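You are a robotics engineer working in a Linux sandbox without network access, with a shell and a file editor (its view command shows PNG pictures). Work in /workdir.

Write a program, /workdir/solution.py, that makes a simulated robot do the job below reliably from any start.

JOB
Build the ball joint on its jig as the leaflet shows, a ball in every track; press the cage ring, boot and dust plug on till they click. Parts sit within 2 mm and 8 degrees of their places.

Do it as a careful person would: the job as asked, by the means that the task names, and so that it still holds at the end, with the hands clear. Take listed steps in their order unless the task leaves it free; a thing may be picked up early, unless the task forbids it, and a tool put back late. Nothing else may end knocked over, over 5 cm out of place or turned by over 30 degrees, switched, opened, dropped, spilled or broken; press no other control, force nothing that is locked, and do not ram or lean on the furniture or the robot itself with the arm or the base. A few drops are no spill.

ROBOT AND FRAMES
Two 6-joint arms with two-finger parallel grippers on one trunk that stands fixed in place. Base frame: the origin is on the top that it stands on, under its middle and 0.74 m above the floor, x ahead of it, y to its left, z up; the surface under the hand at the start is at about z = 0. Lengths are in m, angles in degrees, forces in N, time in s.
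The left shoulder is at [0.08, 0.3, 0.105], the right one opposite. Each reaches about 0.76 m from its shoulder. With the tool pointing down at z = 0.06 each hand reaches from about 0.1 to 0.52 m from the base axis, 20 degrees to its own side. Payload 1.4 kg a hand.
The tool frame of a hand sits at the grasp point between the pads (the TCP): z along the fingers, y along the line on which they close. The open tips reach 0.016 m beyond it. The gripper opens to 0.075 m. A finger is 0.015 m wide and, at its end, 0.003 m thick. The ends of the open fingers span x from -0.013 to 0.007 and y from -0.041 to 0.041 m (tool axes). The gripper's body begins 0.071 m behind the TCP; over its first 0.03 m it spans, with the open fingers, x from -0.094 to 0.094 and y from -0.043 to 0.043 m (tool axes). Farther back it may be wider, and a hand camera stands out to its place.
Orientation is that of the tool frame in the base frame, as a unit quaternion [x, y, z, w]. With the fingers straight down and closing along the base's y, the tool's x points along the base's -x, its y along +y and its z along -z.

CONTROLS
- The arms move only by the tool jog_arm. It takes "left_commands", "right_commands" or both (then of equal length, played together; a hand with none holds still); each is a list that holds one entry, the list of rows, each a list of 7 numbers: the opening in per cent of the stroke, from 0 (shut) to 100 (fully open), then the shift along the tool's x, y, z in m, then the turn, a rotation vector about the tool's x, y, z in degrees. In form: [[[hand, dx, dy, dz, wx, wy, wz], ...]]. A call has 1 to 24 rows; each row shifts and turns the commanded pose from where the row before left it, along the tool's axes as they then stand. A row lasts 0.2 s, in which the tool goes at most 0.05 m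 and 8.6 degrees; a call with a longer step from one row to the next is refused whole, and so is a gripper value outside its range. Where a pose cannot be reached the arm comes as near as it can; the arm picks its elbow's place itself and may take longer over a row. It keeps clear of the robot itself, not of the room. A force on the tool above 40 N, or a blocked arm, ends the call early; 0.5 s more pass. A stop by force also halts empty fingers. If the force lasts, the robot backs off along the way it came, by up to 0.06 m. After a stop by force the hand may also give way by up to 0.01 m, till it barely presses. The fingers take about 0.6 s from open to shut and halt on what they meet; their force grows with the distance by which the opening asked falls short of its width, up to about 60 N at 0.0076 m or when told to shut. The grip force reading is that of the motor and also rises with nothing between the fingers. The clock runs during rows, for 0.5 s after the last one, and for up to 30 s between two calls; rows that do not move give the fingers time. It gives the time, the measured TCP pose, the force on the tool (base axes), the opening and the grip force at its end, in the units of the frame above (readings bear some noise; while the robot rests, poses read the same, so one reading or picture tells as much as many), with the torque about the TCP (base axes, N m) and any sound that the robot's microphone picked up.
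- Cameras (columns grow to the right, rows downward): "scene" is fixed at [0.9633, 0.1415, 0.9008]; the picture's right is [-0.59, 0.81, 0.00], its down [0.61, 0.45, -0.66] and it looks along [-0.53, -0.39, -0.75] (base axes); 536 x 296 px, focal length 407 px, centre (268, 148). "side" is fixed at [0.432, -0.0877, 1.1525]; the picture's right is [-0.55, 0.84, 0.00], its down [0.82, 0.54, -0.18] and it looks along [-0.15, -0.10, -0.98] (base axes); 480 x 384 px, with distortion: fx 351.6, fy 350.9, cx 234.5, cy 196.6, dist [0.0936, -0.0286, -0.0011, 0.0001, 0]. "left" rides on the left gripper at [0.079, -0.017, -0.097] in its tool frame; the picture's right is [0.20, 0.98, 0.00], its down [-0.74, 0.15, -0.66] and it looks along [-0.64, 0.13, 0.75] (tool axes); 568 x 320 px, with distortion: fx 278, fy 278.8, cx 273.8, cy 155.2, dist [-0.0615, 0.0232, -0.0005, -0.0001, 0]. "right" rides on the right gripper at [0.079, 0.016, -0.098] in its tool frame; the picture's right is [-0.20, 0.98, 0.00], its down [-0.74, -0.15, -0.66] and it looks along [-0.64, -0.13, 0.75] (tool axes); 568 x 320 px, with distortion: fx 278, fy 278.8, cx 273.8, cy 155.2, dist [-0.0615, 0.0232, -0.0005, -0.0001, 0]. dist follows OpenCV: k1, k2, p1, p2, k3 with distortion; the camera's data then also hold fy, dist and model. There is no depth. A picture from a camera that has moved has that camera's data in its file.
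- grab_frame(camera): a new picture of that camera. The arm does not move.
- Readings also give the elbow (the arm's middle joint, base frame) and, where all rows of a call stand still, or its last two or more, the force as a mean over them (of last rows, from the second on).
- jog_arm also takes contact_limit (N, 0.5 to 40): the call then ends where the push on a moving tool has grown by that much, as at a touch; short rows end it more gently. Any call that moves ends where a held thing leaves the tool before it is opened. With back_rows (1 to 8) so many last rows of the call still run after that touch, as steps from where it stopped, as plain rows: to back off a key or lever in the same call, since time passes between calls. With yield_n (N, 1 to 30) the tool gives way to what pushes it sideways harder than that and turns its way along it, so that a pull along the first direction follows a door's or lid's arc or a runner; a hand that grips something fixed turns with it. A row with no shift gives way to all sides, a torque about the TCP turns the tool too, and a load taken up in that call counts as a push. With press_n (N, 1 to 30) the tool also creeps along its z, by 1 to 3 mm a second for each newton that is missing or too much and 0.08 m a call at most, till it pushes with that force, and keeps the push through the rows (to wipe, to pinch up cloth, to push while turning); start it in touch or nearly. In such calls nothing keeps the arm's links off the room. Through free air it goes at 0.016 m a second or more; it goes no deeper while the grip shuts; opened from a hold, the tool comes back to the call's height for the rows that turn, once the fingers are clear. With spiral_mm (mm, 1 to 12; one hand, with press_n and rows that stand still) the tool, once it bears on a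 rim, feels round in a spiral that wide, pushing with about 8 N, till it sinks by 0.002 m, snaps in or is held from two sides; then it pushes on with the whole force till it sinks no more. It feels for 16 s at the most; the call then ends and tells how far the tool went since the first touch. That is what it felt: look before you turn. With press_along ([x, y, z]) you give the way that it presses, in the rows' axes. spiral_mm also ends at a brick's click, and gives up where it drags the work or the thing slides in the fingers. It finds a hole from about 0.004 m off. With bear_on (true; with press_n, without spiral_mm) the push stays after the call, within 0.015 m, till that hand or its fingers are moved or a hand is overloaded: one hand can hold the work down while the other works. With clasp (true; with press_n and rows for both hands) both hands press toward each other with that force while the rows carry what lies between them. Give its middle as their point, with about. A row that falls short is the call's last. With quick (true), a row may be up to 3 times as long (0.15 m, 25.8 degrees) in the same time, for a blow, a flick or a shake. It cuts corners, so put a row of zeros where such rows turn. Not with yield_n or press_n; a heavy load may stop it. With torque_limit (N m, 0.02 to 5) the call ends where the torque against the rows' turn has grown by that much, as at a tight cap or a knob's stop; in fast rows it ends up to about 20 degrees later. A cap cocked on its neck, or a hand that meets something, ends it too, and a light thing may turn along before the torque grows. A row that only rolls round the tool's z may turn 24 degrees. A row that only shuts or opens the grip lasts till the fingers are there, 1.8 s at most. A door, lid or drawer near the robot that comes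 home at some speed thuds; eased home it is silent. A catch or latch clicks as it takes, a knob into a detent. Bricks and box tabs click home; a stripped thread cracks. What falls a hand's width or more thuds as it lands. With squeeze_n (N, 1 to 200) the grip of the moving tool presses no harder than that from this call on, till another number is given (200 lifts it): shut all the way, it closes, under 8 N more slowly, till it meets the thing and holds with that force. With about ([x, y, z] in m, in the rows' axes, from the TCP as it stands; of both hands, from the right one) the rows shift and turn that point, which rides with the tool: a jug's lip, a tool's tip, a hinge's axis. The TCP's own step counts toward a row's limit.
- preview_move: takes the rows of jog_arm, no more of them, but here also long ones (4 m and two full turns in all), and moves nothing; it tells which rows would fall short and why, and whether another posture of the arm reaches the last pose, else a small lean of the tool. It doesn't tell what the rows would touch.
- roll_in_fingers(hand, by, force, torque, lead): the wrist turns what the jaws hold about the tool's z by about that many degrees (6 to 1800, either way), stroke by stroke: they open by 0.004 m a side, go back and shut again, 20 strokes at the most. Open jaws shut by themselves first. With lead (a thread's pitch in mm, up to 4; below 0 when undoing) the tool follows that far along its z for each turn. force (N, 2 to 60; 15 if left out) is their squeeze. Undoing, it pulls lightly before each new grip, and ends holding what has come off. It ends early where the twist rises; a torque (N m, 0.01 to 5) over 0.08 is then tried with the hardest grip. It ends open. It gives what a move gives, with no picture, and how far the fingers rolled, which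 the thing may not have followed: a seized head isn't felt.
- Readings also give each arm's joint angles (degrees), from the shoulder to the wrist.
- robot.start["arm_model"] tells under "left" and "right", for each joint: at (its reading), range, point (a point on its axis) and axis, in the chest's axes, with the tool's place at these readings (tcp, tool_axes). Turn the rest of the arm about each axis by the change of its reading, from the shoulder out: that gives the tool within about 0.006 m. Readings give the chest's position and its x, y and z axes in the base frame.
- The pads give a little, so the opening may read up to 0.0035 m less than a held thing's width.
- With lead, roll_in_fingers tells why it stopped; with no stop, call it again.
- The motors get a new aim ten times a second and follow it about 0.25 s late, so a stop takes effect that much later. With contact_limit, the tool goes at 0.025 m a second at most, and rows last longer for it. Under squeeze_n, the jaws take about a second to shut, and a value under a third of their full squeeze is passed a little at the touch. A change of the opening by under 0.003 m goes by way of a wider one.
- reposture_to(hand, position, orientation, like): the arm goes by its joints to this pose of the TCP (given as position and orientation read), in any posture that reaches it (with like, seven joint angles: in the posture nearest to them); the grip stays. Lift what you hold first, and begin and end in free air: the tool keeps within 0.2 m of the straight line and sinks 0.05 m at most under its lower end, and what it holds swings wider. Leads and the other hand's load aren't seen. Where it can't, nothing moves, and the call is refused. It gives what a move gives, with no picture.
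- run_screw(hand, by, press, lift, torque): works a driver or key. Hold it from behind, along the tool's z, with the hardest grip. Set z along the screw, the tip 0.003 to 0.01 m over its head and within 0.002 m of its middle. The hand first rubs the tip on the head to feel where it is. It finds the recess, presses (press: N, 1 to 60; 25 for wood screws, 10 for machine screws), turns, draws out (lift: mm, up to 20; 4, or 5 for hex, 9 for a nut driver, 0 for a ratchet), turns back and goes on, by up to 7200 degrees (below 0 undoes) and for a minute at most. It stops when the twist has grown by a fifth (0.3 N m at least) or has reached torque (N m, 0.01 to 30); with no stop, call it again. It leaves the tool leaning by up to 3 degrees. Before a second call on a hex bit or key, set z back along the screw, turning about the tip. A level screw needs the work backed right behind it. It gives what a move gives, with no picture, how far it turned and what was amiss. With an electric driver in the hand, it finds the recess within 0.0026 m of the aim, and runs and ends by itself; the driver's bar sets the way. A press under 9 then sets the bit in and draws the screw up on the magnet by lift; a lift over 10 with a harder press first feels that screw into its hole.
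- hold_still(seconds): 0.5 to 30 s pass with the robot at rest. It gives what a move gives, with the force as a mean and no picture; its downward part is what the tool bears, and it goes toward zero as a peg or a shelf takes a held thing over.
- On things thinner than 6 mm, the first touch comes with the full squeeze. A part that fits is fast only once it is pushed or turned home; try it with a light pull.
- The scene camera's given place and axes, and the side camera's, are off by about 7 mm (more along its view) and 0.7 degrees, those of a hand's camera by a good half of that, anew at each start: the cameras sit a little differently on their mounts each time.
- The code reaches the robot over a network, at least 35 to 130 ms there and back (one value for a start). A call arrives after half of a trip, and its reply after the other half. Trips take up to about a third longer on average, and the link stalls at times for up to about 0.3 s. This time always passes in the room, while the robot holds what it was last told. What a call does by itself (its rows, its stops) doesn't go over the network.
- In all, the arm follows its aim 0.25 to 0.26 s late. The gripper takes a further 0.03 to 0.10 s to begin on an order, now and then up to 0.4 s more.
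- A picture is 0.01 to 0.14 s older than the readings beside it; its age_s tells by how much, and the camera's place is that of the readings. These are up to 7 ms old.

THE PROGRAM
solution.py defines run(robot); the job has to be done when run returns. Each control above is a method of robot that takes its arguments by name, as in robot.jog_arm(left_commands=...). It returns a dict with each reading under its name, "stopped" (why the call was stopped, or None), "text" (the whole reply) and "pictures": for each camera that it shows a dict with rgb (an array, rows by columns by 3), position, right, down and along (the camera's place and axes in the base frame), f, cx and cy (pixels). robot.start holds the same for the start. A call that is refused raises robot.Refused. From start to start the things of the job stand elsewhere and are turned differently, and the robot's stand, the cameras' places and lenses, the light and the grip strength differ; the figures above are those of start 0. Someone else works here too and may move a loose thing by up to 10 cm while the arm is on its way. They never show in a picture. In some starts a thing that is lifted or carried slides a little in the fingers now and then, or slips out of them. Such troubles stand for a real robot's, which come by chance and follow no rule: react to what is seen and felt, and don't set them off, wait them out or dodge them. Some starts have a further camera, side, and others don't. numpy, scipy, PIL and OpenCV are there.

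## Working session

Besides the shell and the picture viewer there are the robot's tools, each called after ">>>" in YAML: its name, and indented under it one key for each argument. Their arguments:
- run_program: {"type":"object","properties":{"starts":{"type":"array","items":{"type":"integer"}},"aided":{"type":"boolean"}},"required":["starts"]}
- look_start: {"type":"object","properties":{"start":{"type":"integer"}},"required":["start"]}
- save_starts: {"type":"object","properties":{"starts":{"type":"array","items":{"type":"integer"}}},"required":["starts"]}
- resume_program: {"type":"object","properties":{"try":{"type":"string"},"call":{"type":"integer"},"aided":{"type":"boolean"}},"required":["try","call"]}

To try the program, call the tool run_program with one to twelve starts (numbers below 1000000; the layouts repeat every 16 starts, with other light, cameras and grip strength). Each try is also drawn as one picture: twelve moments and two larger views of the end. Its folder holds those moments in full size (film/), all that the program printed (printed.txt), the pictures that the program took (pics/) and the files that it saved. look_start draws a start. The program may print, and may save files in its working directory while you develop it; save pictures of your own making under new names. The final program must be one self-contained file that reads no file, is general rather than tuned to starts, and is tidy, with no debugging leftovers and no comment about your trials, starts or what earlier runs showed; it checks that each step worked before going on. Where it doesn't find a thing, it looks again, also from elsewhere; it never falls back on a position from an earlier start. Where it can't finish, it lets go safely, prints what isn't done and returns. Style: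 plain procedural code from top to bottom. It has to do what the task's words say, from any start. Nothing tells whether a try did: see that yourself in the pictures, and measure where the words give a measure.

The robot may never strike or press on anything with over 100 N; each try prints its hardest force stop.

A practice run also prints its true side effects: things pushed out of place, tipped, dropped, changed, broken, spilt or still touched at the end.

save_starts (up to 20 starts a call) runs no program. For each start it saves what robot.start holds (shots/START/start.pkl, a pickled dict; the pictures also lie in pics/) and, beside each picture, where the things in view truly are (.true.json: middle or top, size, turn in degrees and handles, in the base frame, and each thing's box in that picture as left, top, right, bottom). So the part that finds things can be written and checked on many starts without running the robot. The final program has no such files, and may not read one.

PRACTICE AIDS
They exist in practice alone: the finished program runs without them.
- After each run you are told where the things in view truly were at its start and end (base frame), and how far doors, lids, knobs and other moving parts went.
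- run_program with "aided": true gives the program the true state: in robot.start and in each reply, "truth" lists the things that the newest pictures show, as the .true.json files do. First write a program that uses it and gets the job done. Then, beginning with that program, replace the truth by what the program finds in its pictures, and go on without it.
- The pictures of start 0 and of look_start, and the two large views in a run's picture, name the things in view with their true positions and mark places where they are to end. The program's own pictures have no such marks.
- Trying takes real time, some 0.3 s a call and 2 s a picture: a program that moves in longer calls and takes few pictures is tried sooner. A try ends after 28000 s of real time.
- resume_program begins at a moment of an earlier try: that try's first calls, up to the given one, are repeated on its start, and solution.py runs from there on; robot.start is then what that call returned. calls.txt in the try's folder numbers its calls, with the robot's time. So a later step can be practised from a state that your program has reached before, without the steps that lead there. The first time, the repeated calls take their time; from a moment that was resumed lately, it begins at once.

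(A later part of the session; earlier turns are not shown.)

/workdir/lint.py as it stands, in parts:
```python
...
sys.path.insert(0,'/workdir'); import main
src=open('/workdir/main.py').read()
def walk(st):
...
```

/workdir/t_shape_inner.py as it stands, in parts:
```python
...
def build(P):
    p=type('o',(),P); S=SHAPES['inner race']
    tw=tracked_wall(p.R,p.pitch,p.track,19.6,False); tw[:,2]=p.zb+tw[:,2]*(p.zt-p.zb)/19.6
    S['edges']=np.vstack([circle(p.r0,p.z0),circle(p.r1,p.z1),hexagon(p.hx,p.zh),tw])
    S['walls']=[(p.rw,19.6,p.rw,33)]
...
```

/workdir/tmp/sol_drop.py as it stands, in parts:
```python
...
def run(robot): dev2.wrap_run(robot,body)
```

```bash
cd /workdir; cat final.py; grep -n "note(" src/*.py; cat src/p01_head.py; cat src/p13_job.py
```

```text
"""final.py RUN: last known true places of the job's parts, from the aided log"""
import dev,sys,glob,pickle,numpy as np
for d in sorted(glob.glob('/workdir/runs/%s_*'%sys.argv[1]),key=lambda d:int(d.split('start')[-1])):
    N=dev.notes(d)
    best=0
    for w,v,f in N[-25:]:
        T=v['truth'] or []; j=v['jig'][:2,3]
        best=max(best,sum(t['name']=='steel ball' and abs(np.linalg.norm(np.array(t['centre'][:2])-j)-.0277)<.014 and abs(t['centre'][2]-.0357)<.002 for t in T))
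    print(d.split('/')[-1],'balls seated',best)
src/p08_jig.py:94:    note(job, "jig", view, fit)
src/p08_jig.py:110:                note(job, "recognise %.2f" % contrast, view, fit)
src/p08_jig.py:208:def note(job, what, view, fit):
src/p09_survey.py:264:        note(job, "perched " + kind, view, fit)
src/p09_survey.py:275:        note(job, "fallen " + kind, view, fit)
src/p09_survey.py:324:    note(job, "observe", view, None)
src/p11_take.py:25:    note(job, "ball %.1f" % odds.max(), view, {"pose": shift(*middle) @ shift(z=-BALL), "score": likeness, "points": 0})
src/p11_take.py:34:    note(job, "   ball at %s" % (ball["pose"][:3, 3] / MM), None, None)
src/p11_take.py:50:    note(job, kind, view, fit)
src/p11_take.py:109:        note(job, "held ball", view, {"pose": thing["pose"], "edges": seen_edges(view, thing), "score": 0, "points": 0})
src/p11_take.py:115:        note(job, "held " + thing["kind"], view, fit)
src/p11_take.py:190:        note(job, "   touch step %.1f of %.1f tips %.1f" % ((heights[-2] - heights[-1]) / MM, step / MM, tip_height("ball", true_tool(job, hand)) / MM), None, None)
src/p11_take.py:227:    note(job, "   shut on %s %.1f tips %.1f" % (kind, job[hand]["opening"] / MM, (tip_height(kind, true_tool(job, hand)) - thing["pose"][2, 3]) / MM), None, None)
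src/p12_place.py:104:        note(job, "off %s %.1f tilt %.1f" % (off[:3, 3] / MM, yaw_of(off) / DEG, tilt_of(off) / DEG), None, None)
src/p12_place.py:129:        note(job, "down %s %.1f tilt %.1f of %.1f %s" % (off[:3, 3] / MM, yaw_of(off) / DEG, tilt_of(off) / DEG, height / MM, job["heard"]), None, None)
src/p12_place.py:141:        note(job, "press %.0f %s %s" % (force, off_seat(job, hand, seat)[:3, 3] / MM, job["heard"]), None, None)
src/p12_place.py:194:        note(job, "tracks %s" % votes, view, None)
src/p12_place.py:234:        note(job, "mounted " + kind, view, fit)
src/p12_place.py:259:            note(job, "perched " + kind, view, fit)
src/p12_place.py:272:        note(job, "perched " + kind, view, fit)
"""Build the ball joint on its jig: outer race, ball cage, inner race, six balls, cage ring, boot, dust plug.

The hand cameras find each part by fitting its known edges to a picture. The jig serves as the
target against which the arms' readings are corrected. Lengths are in m, angles in radians unless
a name says otherwise, and poses are 4 x 4 matrices.
"""
import re
from contextlib import suppress
from itertools import islice

import cv2
import numpy as np
from scipy import ndimage
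from scipy.spatial.transform import Rotation

MM = 0.001
DEG = np.pi / 180
SIXTH = np.pi / 3
SIDE = {"left": 1.0, "right": -1.0}
OTHER = {"left": "right", "right": "left"}


class Trouble(Exception):
    """The job cannot go on; the message says why."""


class Mishap(Trouble):
    """A step did not work out, but may if it is tried again."""


class OutOfReach(Mishap):
    """The robot would not go all the way, to keep clear of itself."""


# ---------------------------------------------------------------- poses

def turn(axis, angle):
    """Pose, or stack of poses, turned about the x, y or z axis."""
    angle = np.asarray(angle, float)
    i, j = {"x": (1, 2), "y": (2, 0), "z": (0, 1)}[axis]
    pose = np.tile(np.eye(4), angle.shape + (1, 1))
    pose[..., i, i] = pose[..., j, j] = np.cos(angle)
    pose[..., j, i] = np.sin(angle)
    pose[..., i, j] = -np.sin(angle)
    return pose


def shift(x=0.0, y=0.0, z=0.0):
    pose = np.eye(4)
    pose[:3, 3] = x, y, z
    return pose


def step_to_pose(step):
    """Pose from a shift and a rotation vector."""
    pose = shift(*step[:3])
    pose[:3, :3] = Rotation.from_rotvec(step[3:]).as_matrix()
    return pose


def pose_to_step(pose):
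    return np.r_[pose[:3, 3], Rotation.from_matrix(pose[:3, :3]).as_rotvec()]


def inverse(pose):
    return np.linalg.inv(pose)


def apply(pose, points):
    return np.asarray(points) @ pose[:3, :3].T + pose[:3, 3]


def unit(vectors):
    return vectors / np.linalg.norm(vectors, axis=-1, keepdims=True)


def wrap(angle, period=2 * np.pi):
    return (angle + period / 2) % period - period / 2


def yaw_of(pose):
    return np.arctan2(pose[1, 0], pose[0, 0])


def tilt_of(pose):
    return np.arccos(np.clip(pose[2, 2], -1, 1))


def upright(pose, z=None):
    """The same place and heading without any tilt."""
    return shift(pose[0, 3], pose[1, 3], pose[2, 3] if z is None else z) @ turn("z", yaw_of(pose))


def pointing(heading, pitch=0.0):
    """Tool orientation: fingers down, camera facing the heading, the tips lifted forward by the pitch."""
    return turn("z", heading) @ turn("y", np.pi - pitch)


def spread(shift_mm, turn_deg):
    """Covariance of a pose from its standard deviations along and about the three axes."""
    return np.diag(np.r_[np.broadcast_to(shift_mm, 3) * MM, np.broadcast_to(turn_deg, 3) * DEG] ** 2)


# ---------------------------------------------------------------- the job

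ORDER = ["outer race", "ball cage", "inner race"] + ["ball"] * 6 + ["cage ring", "boot", "dust plug"]


def still_to_fit(job):
    kinds = list(ORDER)
    for thing in job["things"][1:]:
        if thing["place"] == "jig":
            kinds.remove(thing["kind"])
    return kinds


def recover(job):
    """After a mishap: note what has slipped out of the fingers, and lift the working hand clear."""
    for hand in [hand for hand in SIDE if "calibrated" in job[hand] and not job[hand]["parked"]]:
        send_commands(job, hand, [], SLOW, rest=3)
        thing = job[hand]["held"]
        if thing is not None and job[hand]["opening"] < 5 * MM:
            refresh(job)
            forget(job, thing)
            job[hand]["held"], job["released"] = None, thing
        lift_clear(job, hand)


def note_mishap(job, mishap):
    """Say what went wrong and get the arms ready for another try."""
    print("trying again:", mishap)
    for _ in range(3):
        with suppress(Mishap):
            return recover(job)


def persist(job, step):
    """Do a step that may simply be begun again after a mishap."""
    for _ in range(4):
        try:
            return step()
        except Mishap as mishap:
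            note_mishap(job, mishap)
    return step()


def fit_part(job, kind, aside=False):
    """Get one part into its place, or only the balls on the plate aside, trying again after each mishap."""
    failures, done, job["searches"] = 0, len(mounted(job)), 0
    for _ in range(20):
        try:
            hand = next((hand for hand in SIDE if job[hand]["held"]), None)
            if hand is not None and (aside or failures % 3 == 0):
                set_down(job, hand)
                hand = None
            if hand is None and job["released"] is not None:
                check_released(job)
            if len(mounted(job)) > done or aside and not on_plate(job):
                return
            if hand is None:
                hand, spot = take(job, kind, aside)
                failures = 0
                if spot is not None:
                    set_down(job, hand, spot)
                    continue
            mount_part(job, hand)
        except Mishap as mishap:
            note_mishap(job, mishap)
            failures += 1
    raise Trouble("the %s could not be fitted" % kind)


def survey(job, hand):
    """Look the bench over with one arm."""
    take_turn(job, hand)
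    for _ in range(6):
        if missing(job):
            search_once(job, [hand])


def clear_plate(job, hand):
    """Take balls off the jig's plate, where the outer race would come to bar the way to them."""
    for _ in range(3):
        if not on_plate(job):
            return
        with suppress(Trouble):
            fit_part(job, "ball", aside=True)
        if "ball" in missing(job):
            take_turn(job, hand)
            for view in islice(jig_views(job, hand), 1, 3):
                observe(job, view)


def prepare(job):
    """Find the jig, correct the nearer arm by it, find the parts and make room for the work."""
    start_filter(job)
    start_arms(job)
    hand = persist(job, lambda: find_jig(job))
    start_chart(job)
    start_search(job)
    persist(job, lambda: survey(job, hand))
    persist(job, lambda: clear_plate(job, hand))


def stand_clear(job):
    """Set down what is still held and draw the arms that have worked back from the jig."""
    for hand in SIDE:
        if job[hand]["held"] is not None:
            set_down(job, hand)
        if "calibrated" in job[hand] and not job[hand]["parked"]:
            park(job, hand)


def run(robot):
    job = {"robot": robot, "things": [], "heard": "", "released": None, "dice": np.random.default_rng(1)}
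    try:
        prepare(job)
        while still_to_fit(job):
            fit_part(job, still_to_fit(job)[0])
        print("the ball joint is built")
    except (Trouble, robot.Refused) as trouble:
        print("stopped: %s. Not fitted: %s" % (trouble, ", ".join(still_to_fit(job))))
    try:
        stand_clear(job)
    except (Trouble, robot.Refused) as trouble:
        print("the arms could not be drawn back:", trouble)
```

```bash
cd /workdir; cat src/p12_place.py
```

```text
# ---------------------------------------------------------------- putting a part in its place

SNAPPING = ("cage ring", "boot", "dust plug")
TOLERANCES = {"inner race": 1.3 * MM, "ball": 1.5 * MM, "outer race": 0.8 * MM}


def easiest_hold(job, hand, places, costs_at):
    """The place, turned within the held part's symmetry, that is easiest to reach; None if none can be."""
    thing = job[hand]["held"]
    kind, turns = thing["kind"], turn("z", np.arange(0, 2 * np.pi - 1e-6, SHAPES[thing["kind"]]["period"] or 15 * DEG))
    holds_ = turns @ inverse(thing["in_tool"])
    if kind == "ball":
        holds_ = grasps(kind).reshape(-1, 4, 4)
        holds_[:, :3, 3] = [0, 0, BALL] - holds_[:, :3, :3] @ apply(thing["in_tool"], [0, 0, BALL])
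    costs = np.array([costs_at(place, holds_) for place in places])
    if not np.isfinite(costs).any():
        return None
    which, how = np.unravel_index(costs.argmin(), costs.shape)
    if kind == "ball":
        thing["in_tool"] = inverse(holds_[how])
        return places[which]
    return places[which] @ turns[how]


def tool_for(job, hand, seat, height):
    """The tool's pose with the held part's foot that high over a seat, which is given relative to the jig."""
    return jig_pose(job) @ seat @ shift(z=height) @ inverse(job[hand]["held"]["in_tool"])


def off_seat(job, hand, seat):
    """The held part's pose relative to its seat."""
    return inverse(jig_pose(job) @ seat) @ true_tool(job, hand) @ job[hand]["held"]["in_tool"]


def carry(job, hand, seat, height, lowest):
    """Bring the held part to a height over a seat, from where it can go on down to the lowest height."""
    goal, down = (joints_for(hand, tool_for(job, hand, seat, z)) for z in (height, lowest))
    take_turn(job, hand, goal[None])
    if joint_room(np.array([goal, down])).min() < 0 or not travel(job, hand, goal, GENTLE, onward=[down]):
        bar(job, hand, np.nan_to_num(goal, nan=9.0))
        raise Mishap("there is no clear way for the %s" % job[hand]["held"]["kind"])


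def let_go(job, hand, place, pose, rise):
    """Take the load off the arm, open the fingers a little and lift them away."""
    thing = job[hand]["held"]
    go_straight(job, hand, true_tool(job, hand), SLOW, push=0)
    job[hand]["held"], job["released"], thing["place"] = None, thing if place == "jig" else None, place
    set_pose(job, thing, pose)
    set_grip(job, hand, GRIPS[thing["kind"]][1] * MM + 6 * MM)
    lift(job, hand, rise)
    chart_obstacles(job)


def held_sideways(thing):
    """By how much a part that was picked up lying has to lean when it is set down, for the tool to clear the bench."""
    pitch = np.arctan2(-thing["in_tool"][0, 2], -thing["in_tool"][2, 2])
    return pitch - 40 * DEG if thing["kind"] in LYING and pitch > 53 * DEG else 0.0


def set_down(job, hand, spot=None):
    """Put the held part on a free spot of the bench. One that has to lean rights itself when it is let go."""
    thing, here = job[hand]["held"], true_tool(job, hand)[:3, 3]
    kind, over = thing["kind"], CLUTTER + MARGIN
    if held_sideways(thing):
        righted = shift(z=TIP / 2) @ turn("y", -held_sideways(thing)) @ shift(z=-TIP / 2) @ thing["in_tool"]
        thing["in_tool"] = righted @ shift(z=edge_points(kind, inverse(righted) @ thing["in_tool"])[:, 2].min())
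    spots = [spot] if spot is not None else sorted(free_spots(job, kind), key=lambda spot: np.linalg.norm(spot[:3, 3] - here))[:8]
    spot = easiest_hold(job, hand, spots, lambda spot, holds_: pose_costs(job, hand, spot @ holds_, over, open_width(kind)))
    if spot is None:
        raise Trouble("there is no room to set the %s down" % kind)
    seat = inverse(jig_pose(job)) @ spot
    carry(job, hand, seat, over, 0.0)
    go_straight(job, hand, tool_for(job, hand, seat, 4 * MM), SLOW)
    thing["borne"] = False
    go_straight(job, hand, tool_for(job, hand, seat, -1.5 * MM), SLOW, push=0)
    thing["merit"] = 0.5
    let_go(job, hand, "bench", spot, pick_rise(dict(thing, pose=spot)))


def check_both(job, hand):
    """Measure the held part and the jig in one picture."""
    view = look(job, hand)
    check_held(job, hand, view)
    return check_jig(job, hand, view)


def glance_past(job, hand):
    """Step aside to see the jig past the held part."""
    here = true_tool(job, hand)
    for side in (-0.08, 0.08):
        goal = joints_for(hand, here @ shift(y=side))
        if joint_room(goal) > 0 and travel(job, hand, goal, GENTLE, effort=0) and check_jig(job, hand):
            return


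def line_up(job, hand, seat, height, tolerance):
    """Bring the held part over its seat, looking at both, till it is within the tolerance."""
    for _ in range(4):
        go_straight(job, hand, tool_for(job, hand, seat, height), SLOW)
        settle(job, hand, tool_for(job, hand, seat, height), tolerance)
        check_both(job, hand)
        off = off_seat(job, hand, seat)
        note(job, "off %s %.1f tilt %.1f" % (off[:3, 3] / MM, yaw_of(off) / DEG, tilt_of(off) / DEG), None, None)
        if np.linalg.norm(off[:2, 3]) < 1.4 * tolerance and tilt_of(off) < 1.5 * DEG:
            return


def feel_round(job, hand, seat, radius):
    """Bear lightly on the rim and slide the part round in a small circle, twisting it to and fro."""
    height, keyed = off_seat(job, hand, seat)[2, 3], SHAPES[job[hand]["held"]["kind"]]["period"] > 0
    angles = np.linspace(0, 2 * np.pi, 13)
    seats = [seat @ shift(radius * np.cos(a), radius * np.sin(a)) @ turn("z", keyed * radius / 0.03 * np.sin(2 * a)) for a in angles]
    path = joints_for(hand, np.array([tool_for(job, hand, place, height) for place in seats + [seat]]))
    if joint_room(path).min() < 0:
        raise Mishap("a pose is out of the %s arm's reach" % hand)
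    follow(job, hand, path, SLOW / 3, push=3.0)


def lower_in(job, hand, seat, height, entered):
    """Lower the held part to a height, feeling round till its foot is below the height entered."""
    go_straight(job, hand, tool_for(job, hand, seat, height), SLOW / 2, push=0)
    for radius in (0.0, 1.0 * MM, 1.8 * MM, 2.6 * MM):
        if radius:
            feel_round(job, hand, seat, radius)
            go_straight(job, hand, tool_for(job, hand, seat, max(height, off_seat(job, hand, seat)[2, 3] - 3 * MM)), SLOW, push=0)
        check_both(job, hand)
        off = off_seat(job, hand, seat)
        note(job, "down %s %.1f tilt %.1f of %.1f %s" % (off[:3, 3] / MM, yaw_of(off) / DEG, tilt_of(off) / DEG, height / MM, job["heard"]), None, None)
        if off[2, 3] < entered or "snap" in job["heard"]:
            return
    raise Mishap("the %s does not go in" % job[hand]["held"]["kind"])


def press_home(job, hand, seat, sits):
    """Press harder step by step till the part is heard to snap in."""
    for force in (5.0, 9.0, 14.0, 20.0, 26.0):
        if "snap" in job["heard"]:
            break
        go_straight(job, hand, tool_for(job, hand, seat, sits), SLOW, push=force)
        note(job, "press %.0f %s %s" % (force, off_seat(job, hand, seat)[:3, 3] / MM, job["heard"]), None, None)
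    if "snap" not in job["heard"]:
        raise Mishap("the %s did not click" % job[hand]["held"]["kind"])


def mount_part(job, hand):
    """Carry the held part to the jig and put it in its place."""
    thing = job[hand]["held"]
    kind = thing["kind"]
    sits, meets, over = np.array(HEIGHTS[kind]) * MM
    seat = easiest_hold(job, hand, free_seats(job, kind), lambda seat, holds_: seat_costs(job, hand, kind, seat, holds_))
    if seat is None or held_sideways(thing):
        set_down(job, hand)
        raise Mishap("the %s has to be taken anew" % kind)
    carry(job, hand, seat, over, release_height(kind, inverse(thing["in_tool"])))
    if not check_both(job, hand):
        glance_past(job, hand)
        carry(job, hand, seat, over, release_height(kind, inverse(thing["in_tool"])))
    settle(job, hand, tool_for(job, hand, seat, over), 2 * MM, 8)
    line_up(job, hand, seat, meets + 3 * MM, TOLERANCES.get(kind, 0.6 * MM))
    job["heard"], loose = "", release_height(kind, inverse(thing["in_tool"]))
    if kind == "ball":
        go_straight(job, hand, tool_for(job, hand, seat, loose), SLOW, push=0)
    elif kind in SNAPPING:
        lower_in(job, hand, seat, max(sits, meets - 6 * MM), max(sits + 1.5 * MM, meets - 2.5 * MM))
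        press_home(job, hand, seat, sits)
    else:
        lower_in(job, hand, seat, loose - (loose == sits) * MM, loose + 1.7 * MM)
    thing["borne"] = False
    let_go(job, hand, "jig", jig_pose(job) @ seat @ shift(z=sits), over - loose)


# ---------------------------------------------------------------- checking the work

def sheen(job, view, seat):
    """Above 0 if a track shows the busy sheen of a ball, below 0 if it looks empty, 0 if the view does not tell."""
    middle = apply(jig_pose(job) @ seat, [0, 0, HEIGHTS["ball"][0] * MM + BALL])
    toward, things = view["camera"][:3, 3] - middle, [thing for thing in job["things"] if thing["kind"] != "ball"]
    disc = np.array([(a, b) for a in range(-7, 8) for b in range(-7, 8) if a * a + b * b < 51]) * 0.07
    cap = middle + BALL * unit(0.9 * unit(unit(toward) + [0, 0, 1]) + disc @ np.linalg.svd([toward])[2][1:])
    race = apply(jig_pose(job), circle(37.3, RACE_TOP / MM + 1)[:, :3] * MM)
    cap, race = (project(view, points[in_sight(view, points, things)]) for points in (cap, race))
    if len(cap) < 0.7 * len(disc) or len(race) < 10 or np.linalg.norm(toward) > 0.17 and unit(toward)[2] < 0.7:
        return 0.0
    energy, blue = sample(view["energy"], cap), view["tones"][..., 2]
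    return np.mean(energy / (energy + 300)) + np.percentile(sample(blue, cap), 90) / np.median(sample(blue, race)) - 1.5


def filled_tracks(job, hand, seats, belief):
    """Those of the tracks that hold a ball. The views add to the belief till it is firm for each."""
    votes = np.full(len(seats), belief)
    for view in jig_views(job, hand):
        votes += [sheen(job, view, seat) for seat in seats]
        note(job, "tracks %s" % votes, view, None)
        if (abs(votes) > 0.2).all():
            break
    return [seat for seat, vote in zip(seats, votes) if vote > 0]


def is_seated(kind, off):
    """Whether a part is in its place, given its pose relative to that."""
    period = SHAPES[kind]["period"]
    turned = period and abs(wrap(yaw_of(off), period)) > 6 * DEG
    return np.linalg.norm(off[:2, 3]) < 2.8 * MM and abs(off[2, 3]) < 2.8 * MM and tilt_of(off) < 4 * DEG and not turned


def is_caught(kind, off):
    """Whether a part that is not seated is the cage, down in the outer race where it cannot be gripped."""
    return kind == "ball cage" and np.linalg.norm(off[:2, 3]) < 4 * MM and off[2, 3] < 15 * MM


def level_cage(job, hand, pose):
    """Press with shut fingers on the highest prong of a cage that has caught askew."""
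    prongs = (pose @ turn("z", np.arange(6) * SIXTH) @ shift(26 * MM, 0, 18.5 * MM))[:, :3, 3]
    poses = (shift(*prongs[prongs[:, 2].argmax(), :2], RACE_TOP) @ grasps("ball")).reshape(-1, 4, 4)
    costs = pose_costs(job, hand, poses, 0.03, 0.0)
    pressing = poses[costs.argmin()]
    set_grip(job, hand, 0.0)
    if np.isfinite(costs.min()) and travel(job, hand, joints_for(hand, shift(z=0.03) @ pressing), GENTLE):
        check_jig(job, hand)
        settle(job, hand, shift(z=0.03) @ pressing, MM)
        go_straight(job, hand, pressing, SLOW, push=5.0)
        lift(job, hand, 0.03)
    raise Mishap("the ball cage had caught askew")


def sits_right(job, hand, thing):
    """Whether a part is seen in the place over which it was let go."""
    kind = thing["kind"]
    if kind == "ball":
        return bool(filled_tracks(job, hand, [upright(thing["from_jig"], 0.0)], 0.1))
    for view in jig_views(job, hand):
        fit = locate(view, thing, spread((1, 1, 2), (1, 1, 3)), others_than(job, thing))
        note(job, "mounted " + kind, view, fit)
        if fit is not None and fit["score"] > LEAST_SCORE[kind] - 0.05:
            off = inverse(thing["pose"]) @ fit["pose"]
            if is_seated(kind, off):
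                return True
            if is_caught(kind, off):
                level_cage(job, hand, fit["pose"])
    return False


def search_jig(job, hand, kind):
    """Look for a lost part on the jig, in its place or perched there. Two views have to agree on it."""
    sits, meets, _ = np.array(HEIGHTS[kind]) * MM
    seats = free_seats(job, kind)
    if kind == "ball":
        for seat in filled_tracks(job, hand, seats, -0.1) if mounted(job, "inner race") else []:
            job["things"].append(set_pose(job, {"kind": kind, "place": "jig"}, jig_pose(job) @ seat @ shift(z=sits)))
        return
    leans = [np.eye(4)] + [turn("z", a) @ turn("x", 12 * DEG) @ turn("z", -a) for a in np.arange(6) * SIXTH]
    variants = [lean @ heading for lean in leans for heading in headings(kind, 10 * DEG) or [np.eye(4)]]
    part, seat, glimpses = {"kind": kind, "place": "bench", "merit": 0.2}, seats[0] @ shift(z=sits), []
    for view in jig_views(job, hand):
        mark_bare(job, view)
        for from_jig in glimpses:
            fit = locate(view, dict(part, pose=jig_pose(job) @ from_jig), spread(1.2, 2), mounted(job))
            note(job, "perched " + kind, view, fit)
            if part_merit(view, kind, fit) > -0.05:
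                off = inverse(jig_pose(job) @ seat) @ fit["pose"]
                if is_seated(kind, off) and (kind not in SNAPPING or "snap" in job["heard"]):
                    job["things"].append(set_pose(job, dict(part, place="jig"), jig_pose(job) @ seat))
                elif is_caught(kind, off):
                    level_cage(job, hand, fit["pose"])
                else:
                    job["things"].append(set_pose(job, part, fit["pose"]))
                return
        fits = [locate(view, dict(part, pose=jig_pose(job) @ seat @ shift(z=height)), spread(doubt, 5), mounted(job), variants=variants)
                for height, doubt in ((MM, 3), (meets - sits, 8))]
        fit = max(fits, key=lambda fit: part_merit(view, kind, fit))
        note(job, "perched " + kind, view, fit)
        if part_merit(view, kind, fit) > 0:
            glimpses.append(inverse(jig_pose(job)) @ fit["pose"])


def check_released(job):
    """Account for the part that last left the fingers: it sits in its place, or it has to be sought."""
    thing = job["released"]
    if thing["place"] != "jig" or not sits_right(job, thing["hand"], thing):
        print("the %s is not in its place" % thing["kind"])
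        thing["place"] = "unknown"
        lose(job, thing, 0.2 if thing["kind"] == "ball" else 0.1)
        if np.linalg.norm((thing["pose"] - jig_pose(job))[:2, 3]) < 0.11:
            search_jig(job, thing["hand"], thing["kind"])
    job["released"] = None
```

```bash
cd /workdir; cat src/p09_survey.py
```

```text
# ---------------------------------------------------------------- telling things from the bench

def hues(view):
    """Per pixel: how green, how blue against red, and how bright it is, on a log scale."""
    red, green, blue = cv2.split(np.log(cv2.GaussianBlur(view["rgb"].astype(np.float32), (0, 0), 1.3) + 4))
    return np.dstack([green - (red + blue) / 2, blue - red, green])


def mark_bare(job, view):
    """Mark the pixels that show bare bench, by the hue that prevails in front of the jig."""
    view["hues"] = hues(view)
    pixels = project(view, job["front spots"])
    pixels = pixels[in_picture(view, pixels)]
    samples = job[view["hand"]].setdefault("bench samples", [])
    samples += list(sample(view["hues"], pixels[sample(np.uint8(view["fingers"]), pixels) == 0]))
    table = np.array(samples[-1500:]).reshape(-1, 3)
    bench = np.median(table, 0)
    for reach in (3, 1.5, 1):
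        bench = np.median(table[np.linalg.norm((table - bench)[:, :2] / [0.015, 0.03], axis=1) < reach + 1], 0)
    view["hues"] -= np.float32(bench)
    calm = cv2.GaussianBlur(view["energy"], (0, 0), 1.0) < 30
    view["bare"] = (np.linalg.norm(view["hues"][..., :2] / [0.018, 0.04], axis=2) < 1) & (view["hues"][..., 2] > -0.8) & calm & ~view["fingers"]


def chart_view(job, view):
    """Enter the bare bench of a view in the chart; behind the jig only where it is seen from the front."""
    chart, eye = job["chart"], view["camera"][:3, 3]
    offsets = chart["local"] - apply(inverse(jig_pose(job)), eye)
    bare = cv2.erode(np.uint8(view["bare"]), np.ones((3, 3)), borderValue=0)
    frontal = (chart["local"][..., 0] < LEAFLET_LINE) | (offsets[..., 0] > 0.8 * abs(offsets[..., 1]))
    seen = sample(bare, project(view, apply(jig_pose(job), chart["local"])), cv2.INTER_NEAREST) > 0
    chart["bare"] |= seen & frontal & (np.linalg.norm(offsets, axis=2) < 0.6)


# ---------------------------------------------------------------- spotting parts
#
# A thing on the bench carries a merit, which tells how sure it is that the thing is there.

RIMS = {"outer race": [(39.75, 25.2), (39.75, 0)], "ball cage": [(27.85, 0), (23.7, 2.7)],
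        "inner race": [(15.2, 32.5), (8.8, 32.5), (22.6, 19.4)], "cage ring": [(27.9, 10), (23.75, 10), (27.85, 0)],
        "boot": [(42.65, 0), (41.4, 8), (15.55, 68), (11.25, 68)], "dust plug": [(14.6, 10), (7.7, 28.4)]}
LEAST_SCORE = {"outer race": 0.5, "ball cage": 0.55, "inner race": 0.4, "cage ring": 0.62, "boot": 0.52, "dust plug": 0.5}
BALL, PLATE, WORKPLACE = 7.5 * MM, 10 * MM, 0.5


def rim_matches(view, kinds):
    """Places on the bench at which the picture shows circles like those of these kinds of part."""
    cell, layers, found = 0.002, {}, []
    corner = view["camera"][:2, 3] + view["camera"][:2, 2] * 0.3 - 0.45
    image = np.dstack([view["tones"], view["energy"] / (view["energy"] + 16) * ~view["fingers"]])
    x, y = np.meshgrid(*[np.arange(-25, 26) * cell / MM] * 2, indexing="ij")
    waves = np.cos(2 * np.arctan2(y, x)), np.sin(2 * np.arctan2(y, x))
    for kind in kinds:
        total = 0
        for radius, z in RIMS[kind]:
            if z not in layers:
                flat = bird_view(view, image, corner, (450, 450), z * MM, cell)
                gx, gy = cv2.Sobel(flat[..., :3], -1, 0, 1), cv2.Sobel(flat[..., :3], -1, 1, 0)
                weight = flat[..., 3] / ((gx * gx + gy * gy).sum(2) + 1)
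                layers[z] = (gx * gx - gy * gy).sum(2) * weight, 2 * (gx * gy).sum(2) * weight
            band = np.exp(-((np.hypot(x, y) - radius) / 1.8) ** 2)
            for layer, wave in zip(layers[z], waves):
                total = total + cv2.filter2D(layer, -1, np.float32(band * wave / band.sum())) / len(RIMS[kind])
        found += [(kind, corner + peak * cell) for peak in peaks(total, 3, 11) if total[tuple(peak)] > 0.15]
    return found


def part_merit(view, kind, fit):
    """Above 0 if a fit is good enough, and in the right colours, to be such a part."""
    if fit is None or fit["points"] < 45:
        return -1.0
    green, blue, light = sample(view["hues"], project(view, apply(fit["pose"], fit["edges"][:, :3]))).T
    if kind == "dust plug":
        coloured = np.median(green) < -0.12
    elif kind == "boot":
        coloured = np.percentile(blue, 15) < -0.2 or np.median(light) < -0.6
    elif kind == "cage ring" or kind == "ball cage":
        coloured = np.median(green) > -0.12 and np.median(blue) < 0.15
    else:
        coloured = np.median(green) > -0.12 and abs(np.median(blue)) < 0.2
    return fit["score"] - LEAST_SCORE[kind] if coloured else -1.0


def ball_cues(view, middles, count=16):
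    """What speaks for and against a ball with its middle at each point of a grid."""
    pixels, toward = np.float32(project(view, middles)), middles - view["camera"][:3, 3]
    across = np.cross(toward, [1e-6, 0, 1])
    right, up = (np.float32(project(view, middles + BALL * unit(axis)) - pixels) for axis in (across, np.cross(across, toward)))
    outward = [right * np.float32(np.cos(a)) + up * np.float32(np.sin(a)) for a in np.arange(count) * 2 * np.pi / count]

    def ring(image, size):
        return sum(sample(image, pixels + size * way) for way in outward) / len(outward)

    outlined = 0
    for way, tangent in zip(outward, outward[count // 4:] + outward):
        u, v = np.moveaxis(tangent, -1, 0)
        outlined = outlined + (sample(view["grain"], pixels + way) * np.dstack([v * v - u * u, -2 * u * v])).sum(2) / (u * u + v * v + 1e-9)
    green, blue, light = cv2.split(view["hues"])
    bench, plate = np.exp(-(green / 0.03) ** 2 - (blue / 0.07) ** 2), np.clip((blue - 0.3) * 3, 0, 1)
    busy = view["energy"] / (view["energy"] + 30)
    return np.dstack([outlined / len(outward), ring(bench, 1.7), ring(plate, 1.7), ring(plate, 0.7), ring(busy, 0.55),
                      ring(np.clip((light - 0.25) * 5, 0, 1), 0.75), np.tanh(ring(light, 0.3)) ** 2, np.ones(pixels.shape[:2])])


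def ball_odds(view, middles):
    """Log odds for a ball at each point of a grid."""
    return ball_cues(view, middles) @ [14.0, 7.0, 3.5, -15.0, 6.5, -6.5, -8.0, -13.5]


def spots_round(view, middle, reach, step=0.7 * MM):
    """A grid of places round a point, square to the line of sight."""
    steps = np.arange(-round(reach / step), round(reach / step) + 1) * step
    return middle + np.dstack(np.meshgrid(steps, steps)) @ np.linalg.svd([middle - view["camera"][:3, 3]])[2][1:]


def centre_ball(job, view, rough):
    """The exact middle of a ball and how like one it looks: its outline is faint, but it is busy where it mirrors the room."""
    grid, toward = spots_round(view, rough, 16 * MM, 0.35 * MM), unit(view["camera"][:3, 3] - rough)
    offsets, inner = (grid[13:-13, 13:-13] - rough) / BALL, (slice(33, -33),) * 2
    facing = np.sqrt(np.clip(1 - (offsets ** 2).sum(2), 0, 1))
    room = 2 * facing * (offsets[..., 2] + facing * toward[2]) > toward[2] - 0.03
    rest = (np.linalg.norm(offsets, axis=2) < 1.5) & ~room
    parts = [thing for thing in mounted(job) if thing["kind"] != "ball" and over_plate(job, rough)]
    seen = np.float32(in_sight(view, (grid + BALL * toward).reshape(-1, 3), parts).reshape(grid.shape[:2]))
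    busy = sample(view["energy"] / (view["energy"] + 60), project(view, grid)) * seen
    inside, outside = (cv2.filter2D(busy, -1, area / area.sum()) / np.maximum(cv2.filter2D(seen, -1, area / area.sum()), 0.7) for area in (room, rest))
    likeness = 1.6 * (inside - outside)[inner] + ball_cues(view, grid[inner], 40)[..., 0]
    return grid[inner].reshape(-1, 3)[likeness.argmax()], likeness.max()


def over_plate(job, points):
    return (abs(apply(inverse(jig_pose(job)), points)[..., :2]) < [0.064, 0.07]).all(-1)


def spot_balls(job, view):
    """Places and log odds of what looks like a ball and is no other known thing."""
    height, width = view["rgb"].shape[:2]
    pixels, eye = np.dstack(np.meshgrid(np.arange(width), np.arange(height))), view["camera"][:3, 3]
    low, high = on_level(view, pixels, BALL), on_level(view, pixels, BALL + PLATE)
    middles = np.where(over_plate(job, high)[:, None], high, low).reshape(height, width, 3)
    usable = (np.linalg.norm(middles - eye, axis=2) < 0.55) & in_picture(view, pixels, 10)
    usable &= np.linalg.norm(middles - jig_pose(job)[:3, 3], axis=2) < WORKPLACE
    usable &= cv2.dilate(np.uint8(view["fingers"]), np.ones((9, 9))) == 0
    odds = ball_odds(view, middles)
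    cells = tuple(peaks((odds + 2) * usable, 12, 13).T)
    points, odds = middles[cells], odds[cells]
    for thing in job["things"]:
        if thing["kind"] != "ball":
            size = 0.044 if thing["kind"] == "jig" else SHAPES[thing["kind"]]["radius"] + (thing["place"] == "bench") * 8 * MM
            apart = (np.linalg.norm((points - thing["pose"][:3, 3])[:, :2], axis=1) > size) & ~behind_thing(points, eye, thing)
            points, odds = points[apart], odds[apart]
    return zip(points, odds)


def forget(job, thing):
    job["things"] = [other for other in job["things"] if other is not thing]


def on_bench(job, kind=None):
    return [thing for thing in job["things"] if thing["place"] == "bench" and kind in (None, thing["kind"])]


def near(job, pose, distance):
    return [thing for thing in on_bench(job) if np.linalg.norm((thing["pose"] - pose)[:2, 3]) < distance]


def on_leaflet(job, view, pose, radius):
    """Whether something seen behind the jig has no bare bench round it, and so is only a picture."""
    pixels = project(view, apply(pose, circle(radius / MM + 14, 0)[:, :3] * MM))
    return (inverse(jig_pose(job)) @ pose)[0, 3] > LEAFLET_LINE and sample(np.float32(view["bare"]), pixels).mean() < 0.25


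def enter_parts(job, view):
    """Enter the parts that a view shows. Of two in one place, the better fit stays."""
    used = [thing["kind"] for thing in job["things"] if thing["place"] != "bench"]
    for kind, place in rim_matches(view, [kind for kind in RIMS if kind not in used]):
        pose = shift(*place)
        distance = np.linalg.norm(pose[:3, 3] - view["camera"][:3, 3])
        if distance > 0.6 or np.linalg.norm(place - jig_pose(job)[:2, 3]) > WORKPLACE:
            continue
        if over_plate(job, pose[:3, 3]) or on_leaflet(job, view, pose, SHAPES[kind]["radius"]):
            continue
        fit = locate(view, {"kind": kind, "pose": pose}, spread((3, 3, 3), (1, 1, 6)), job["things"][:1], variants=headings(kind, 10 * DEG))
        merit = part_merit(view, kind, fit)
        if merit > 0:
            merit *= min(1.0, fit["points"] / len(SHAPES[kind]["edges"]) * 2.5)
            rivals = near(job, fit["pose"], SHAPES[kind]["radius"] + 8 * MM)
            if all(rival["kind"] == "ball" or rival["score"] + rival["merit"] < fit["score"] + merit for rival in rivals):
                for rival in rivals:
                    forget(job, rival)
                part = {"kind": kind, "place": "bench", "merit": merit, "score": fit["score"]}
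                job["things"].append(set_pose(job, part, upright(fit["pose"], 0.0)))


def enter_balls(job, view):
    """Enter the balls that a view shows, and doubt those that it should show and does not."""
    eye, missed = view["camera"][:3, 3], on_bench(job, "ball")
    for middle, odds in spot_balls(job, view):
        pose, merit = shift(*middle) @ shift(z=-BALL), min(odds + 1.5, 5) / 20
        known = [ball for ball in near(job, pose, 0.02) if ball["kind"] == "ball"]
        merit -= 0.07 * sum(np.linalg.norm((jig_pose(job) @ decoy - pose)[:2, 3]) < 0.015 for decoy in job["decoys"])
        if not known and merit > 0 and not on_leaflet(job, view, pose, BALL):
            job["things"].append(set_pose(job, {"kind": "ball", "place": "bench", "merit": merit}, pose))
        elif known and any(known[0] is ball for ball in missed):
            if merit > 0.1:
                x, y, _ = (middle + known[0]["pose"][:3, 3]) / 2
                set_pose(job, known[0], shift(x, y, PLATE * over_plate(job, [x, y, 0])))
            known[0]["merit"] = min(known[0]["merit"] + merit, 0.5)
            missed = [ball for ball in missed if ball is not known[0]]
    for ball in missed:
        rim = ball["pose"][:3, 3] + np.array([(-14, 0, 8), (14, 0, 8), (0, -14, 8), (0, 14, 8)]) * MM
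        if np.linalg.norm(rim[0] - eye) < 0.45 and in_sight(view, rim, [thing for thing in job["things"] if thing is not ball]).all():
            ball["merit"] -= 0.1 if ball["merit"] < 0.3 or ball_odds(view, spots_round(view, rim.mean(0), 8 * MM)).max() < -5 else 0
        if ball["merit"] <= 0:
            forget(job, ball)


# ---------------------------------------------------------------- spotting a part that has fallen
#
# It may lean on something, or lie on its side at one of these tilts (degrees).

LYING = {"inner race": (90, 118), "boot": (112,), "dust plug": (66, 115)}


def attitudes(kind):
    """Poses, about its middle, in which a fallen part may have come to rest."""
    leans = [turn("z", a) @ turn("y", tilt * DEG) for tilt in (0, 15, 30, 45) + LYING.get(kind, ())
             for a in np.linspace(0, 2 * np.pi, min(tilt // 3 + 1, 24), endpoint=False)]
    return [lean @ heading @ shift(z=-SHAPES[kind]["height"] / 2) for lean in leans for heading in headings(kind, 15 * DEG) or [np.eye(4)]]


def edge_points(kind, pose):
    return apply(pose, SHAPES[kind]["edges"][:, :3] * MM)


def dropped(job, kind, pose):
    """The pose, raised or lowered till the part rests on the bench or on the work."""
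    points, ground = edge_points(kind, pose), 0.0
    for thing in mounted(job):
        x, y, radius, top = SHAPES[thing["kind"]]["hull"].T
        local = apply(inverse(thing["pose"]), points)
        under = np.hypot(local[:, :1] - x, local[:, 1:2] - y) < radius
        ground = np.maximum(ground, (under * (top + thing["pose"][2, 3])).max(1))
    return shift(z=(ground - points[:, 2]).max()) @ pose


def strange_pixels(job, view, place, radius):
    """Where, near a place, a view shows something of that size that is neither bench nor plate nor a known part."""
    x, y = np.meshgrid(*[np.arange(-0.25, 0.25, CELL)] * 2)
    grid = np.dstack([place[0] + x, place[1] + y, np.full(x.shape, PLATE + MM)])
    pixels, known = project(view, grid), [thing for thing in standing(job) if thing["kind"] != "ball"]
    strange = sample(np.float32(~view["bare"] & (view["hues"][..., 1] < 0.4)), pixels)
    strange *= in_sight(view, grid.reshape(-1, 3), known).reshape(x.shape)
    strange *= np.where(job["chart"]["bare"][chart_cells(job, grid)] | over_plate(job, grid), 1, 0.5)
    share = cv2.GaussianBlur(strange, (0, 0), radius / CELL / 1.5) * np.exp(-(np.hypot(x, y) / 0.25) ** 2)
    return [pixels[tuple(cell)] for cell in peaks(share - 0.1, 3, 9)]


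def enter_fallen(job, view, lost):
    """Look for a lost part in any attitude. It is entered once two views agree on it."""
    kind, part = lost["kind"], {"kind": lost["kind"], "place": "bench", "merit": 0.2}
    for from_jig in lost["glimpses"]:
        fit = locate(view, dict(part, pose=jig_pose(job) @ from_jig), spread(3, 3), mounted(job))
        note(job, "perched " + kind, view, fit)
        if part_merit(view, kind, fit) > 0 and fit["points"] > 0.2 * len(SHAPES[kind]["edges"]):
            for ball in near(job, fit["pose"] @ shift(z=SHAPES[kind]["height"] / 2), SHAPES[kind]["radius"] + 8 * MM):
                if ball["kind"] == "ball":
                    forget(job, ball)
            job["things"].append(set_pose(job, dict(part, score=fit["score"]), fit["pose"]))
            return
    for pixel in strange_pixels(job, view, (jig_pose(job) @ lost["from_jig"])[:3, 3], SHAPES[kind]["radius"]):
        guess = shift(*on_level(view, pixel, PLATE + SHAPES[kind]["height"] / 2)[0])
        variants = [inverse(guess) @ dropped(job, kind, guess @ attitude) for attitude in attitudes(kind)]
        fit = locate(view, dict(part, pose=guess), spread(7, 6), mounted(job), variants=variants)
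        note(job, "fallen " + kind, view, fit)
        if part_merit(view, kind, fit) > 0 and fit["points"] > 0.2 * len(SHAPES[kind]["edges"]):
            lost["glimpses"].append(inverse(jig_pose(job)) @ fit["pose"])
            suspect(job, fit["pose"][:3, 3], 0.05)


def lose(job, thing, reach):
    """A thing is not where it was thought to be; it may lie anywhere within about that reach."""
    forget(job, thing)
    suspect(job, thing["pose"][:3, 3], reach)
    if thing["kind"] != "ball":
        job["lost"] = {"kind": thing["kind"], "from_jig": inverse(jig_pose(job)) @ thing["pose"], "glimpses": []}


# ---------------------------------------------------------------- searching the bench

SURE = 0.12


def start_search(job):
    """Spots on the bench, each with the chance that a part lies there unseen."""
    x, y = (grid.ravel() for grid in np.meshgrid(np.arange(-0.4, 0.33, 0.03), np.arange(-0.6, 0.61, 0.03)))
    spots = apply(jig_pose(job), np.c_[x, y, 0 * x])
    within = (np.min([np.linalg.norm(spots - shoulder(hand), axis=1) for hand in SIDE], 0) < 0.72) & (np.hypot(x, y) < WORKPLACE)
    job.update(spots=spots[within], decoys=[], searches=0, lost=None)
    job["front spots"] = spots[(abs(x + 0.04) < 0.2) & (abs(y) < 0.45) & (np.hypot(x, y) > 0.09)]
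    job["doubt"] = job["usual"] = (np.exp(-(np.hypot(x, y) / 0.34) ** 2) * np.where((x > LEAFLET_LINE) | (x < -0.3), 0.4, 1))[within]


def insight(job, hand, postures):
    """The chance that each posture's picture reveals a ball on each spot."""
    seen, distances, steepness = sightings(job, hand, postures, job["spots"])
    return seen * np.interp(distances, [0.3, 0.45, 0.65], [0.85, 0.55, 0.0]) * np.interp(steepness, [0.25, 0.55], [0.3, 1])


def observe(job, view):
    """Take in all that a view shows of the bench."""
    refresh(job)
    mark_bare(job, view)
    chart_view(job, view)
    enter_parts(job, view)
    if job["lost"] is not None and job["lost"]["kind"] in missing(job):
        enter_fallen(job, view, job["lost"])
    enter_balls(job, view)
    chart_obstacles(job)
    shown = insight(job, view["hand"], view["joints"][None])[0] * in_sight(view, job["spots"] + [0, 0, BALL], standing(job))
    bare = sample(cv2.blur(np.float32(view["bare"]), (9, 9)), project(view, job["spots"]))
    job["doubt"] = job["doubt"] * (1 - shown * (0.3 + 0.7 * bare)) + 0.01 * job["usual"]
    job[view["hand"]]["novelty"] *= 1 - 0.8 * np.exp(-(posture_distances(job[view["hand"]]["bank"], view["joints"]) / 0.6) ** 2)
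    note(job, "observe", view, None)


def make_ready(job, hand):
    """Correct an arm's readings before its first use, and take in what its camera saw meanwhile."""
    if "calibrated" not in job[hand]:
        for view in calibrate(job, hand):
            observe(job, view)


def park(job, hand, shunned=()):
    """Draw an arm in and up, away from the jig, from the other arm and from the shunned places."""
    arm = job[hand]
    wake(job, hand)
    places = tool_pose(hand, arm["bank"])[:, :3, 3]
    away = sum(np.minimum(np.linalg.norm(places - place, axis=1), 0.32) for place in (jig_pose(job)[:3, 3], *shunned))
    away += 0.5 * np.minimum(places[:, 1] * SIDE[hand], 0.45)
    merits = 1 + away + np.minimum(places[:, 2], 0.15) - np.maximum(np.linalg.norm(places - shoulder(hand), axis=1), 0.22)
    arm["parked"] = go_to_best(job, hand, arm["bank"], merits - 0.02 * abs(arm["bank"] - true_joints(job, hand)).max(1))


def take_turn(job, hand, postures=None):
    """Make way for an arm: the other one is parked if it has been used or is near these postures."""
    other = OTHER[hand]
    if postures is not None and gaps(job, hand, postures, STROKE)[:, OTHER_ARM].min() < 0.03:
        park(job, other, tool_pose(hand, postures)[:, :3, 3])
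    elif "calibrated" in job[other] and not job[other]["parked"]:
        park(job, other)
    job[hand]["parked"] = False
    make_ready(job, hand)


def search_once(job, hands):
    """Look at the bench from where most is to be learnt."""
    choices = []
    job["searches"] += 1
    for hand in hands:
        wake(job, hand)
        bank = job[hand]["bank"]
        merits = np.concatenate([insight(job, hand, batch) @ job["doubt"] for batch in np.array_split(bank, 10)])
        merits *= job[hand]["novelty"] / (1 + 0.08 * abs(bank - true_joints(job, hand)).max(1))
        merits *= np.linalg.norm((tool_pose(hand, bank) - jig_pose(job))[:, :2, 3], axis=1) < WORKPLACE - 0.05
        choices.append((merits.max() * (0.6 if job[hand]["parked"] or "calibrated" not in job[hand] else 1), hand, merits))
    for _, hand, merits in sorted(choices, key=lambda choice: -choice[0]):
        take_turn(job, hand)
        set_grip(job, hand, NEARLY_SHUT)
        if go_to_best(job, hand, job[hand]["bank"], merits):
            observe(job, look(job, hand))
            return
    raise Trouble("no arm can get to a place to look from")


def suspect(job, place, reach):
    """Parts may lie unseen round a place."""
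    job["doubt"] = job["doubt"] + 2 * np.exp(-(np.linalg.norm((job["spots"] - place)[:, :2], axis=1) / reach) ** 2)


def missing(job):
    """The kinds of which too few have been found."""
    sure = [thing["kind"] for thing in job["things"] if thing["place"] != "bench" or thing["merit"] > SURE * (thing["kind"] == "ball")]
    return [kind for kind in RIMS if kind not in sure] + ["ball"] * (6 - sure.count("ball"))
```

```bash
cd /workdir; sed -n 195,215p src/p08_jig.py; cat > mkfinal.py <<'EOF'
"""main.py without the development notes -> solution.py"""
import re,ast,subprocess
subprocess.run(['./build.sh'],cwd='/workdir')
s=open('/workdir/main.py').read()
s=re.sub(r'\ndef note\(job, what, view, fit\):\n(?:    .*\n|\n(?=    ))+\n\n','\n',s)
s=re.sub(r'(?m)^ *note\(job, .*\n','',s)
assert not re.search(r'\bnote\(',s)
ast.parse(s)
open('/workdir/solution.py','w').write(s)
print(len(s.splitlines()),'lines')
EOF
cat lint.py | head -40; cp solution.py tmp/sol_drop.py
```

```text
def jig_views(job, hand):
    """Views of the jig, each corrected by it: first from where the hand is, then from other places."""
    bank, novelty = job[hand]["bank"], 1.0
    steep = sightings(job, hand, bank, apply(jig_pose(job), [[0, 0, RACE_TOP]]))[2][:, 0] ** 6
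    for moves in range(4):
        if moves and not go_to_best(job, hand, bank, novelty * steep * jig_merits(job, hand, bank, jig_pose(job))):
            return
        novelty = np.minimum(novelty, posture_distances(bank, true_joints(job, hand)))
        view = look(job, hand)
        check_jig(job, hand, view)
        yield view


def note(job, what, view, fit):
    if "note" in job:
        job["note"](what, view, fit)


import ast,builtins,sys,symtable,re
sys.path.insert(0,'/workdir'); import main
src=open('/workdir/main.py').read()
def walk(st):
    for s in st.get_symbols():
        if s.is_global() and s.is_referenced() and not hasattr(main,s.get_name()) and not hasattr(builtins,s.get_name()): print('undefined',s.get_name(),'in',st.get_name())
    for c in st.get_children(): walk(c)
walk(symtable.symtable(src,'main.py','exec'))
for n in dir(main):
    if not n.startswith('__') and len(re.findall(r'\b'+n+r'\b',src))<2: print('unused',n)
print(len(src.split('\n')),'lines')
```

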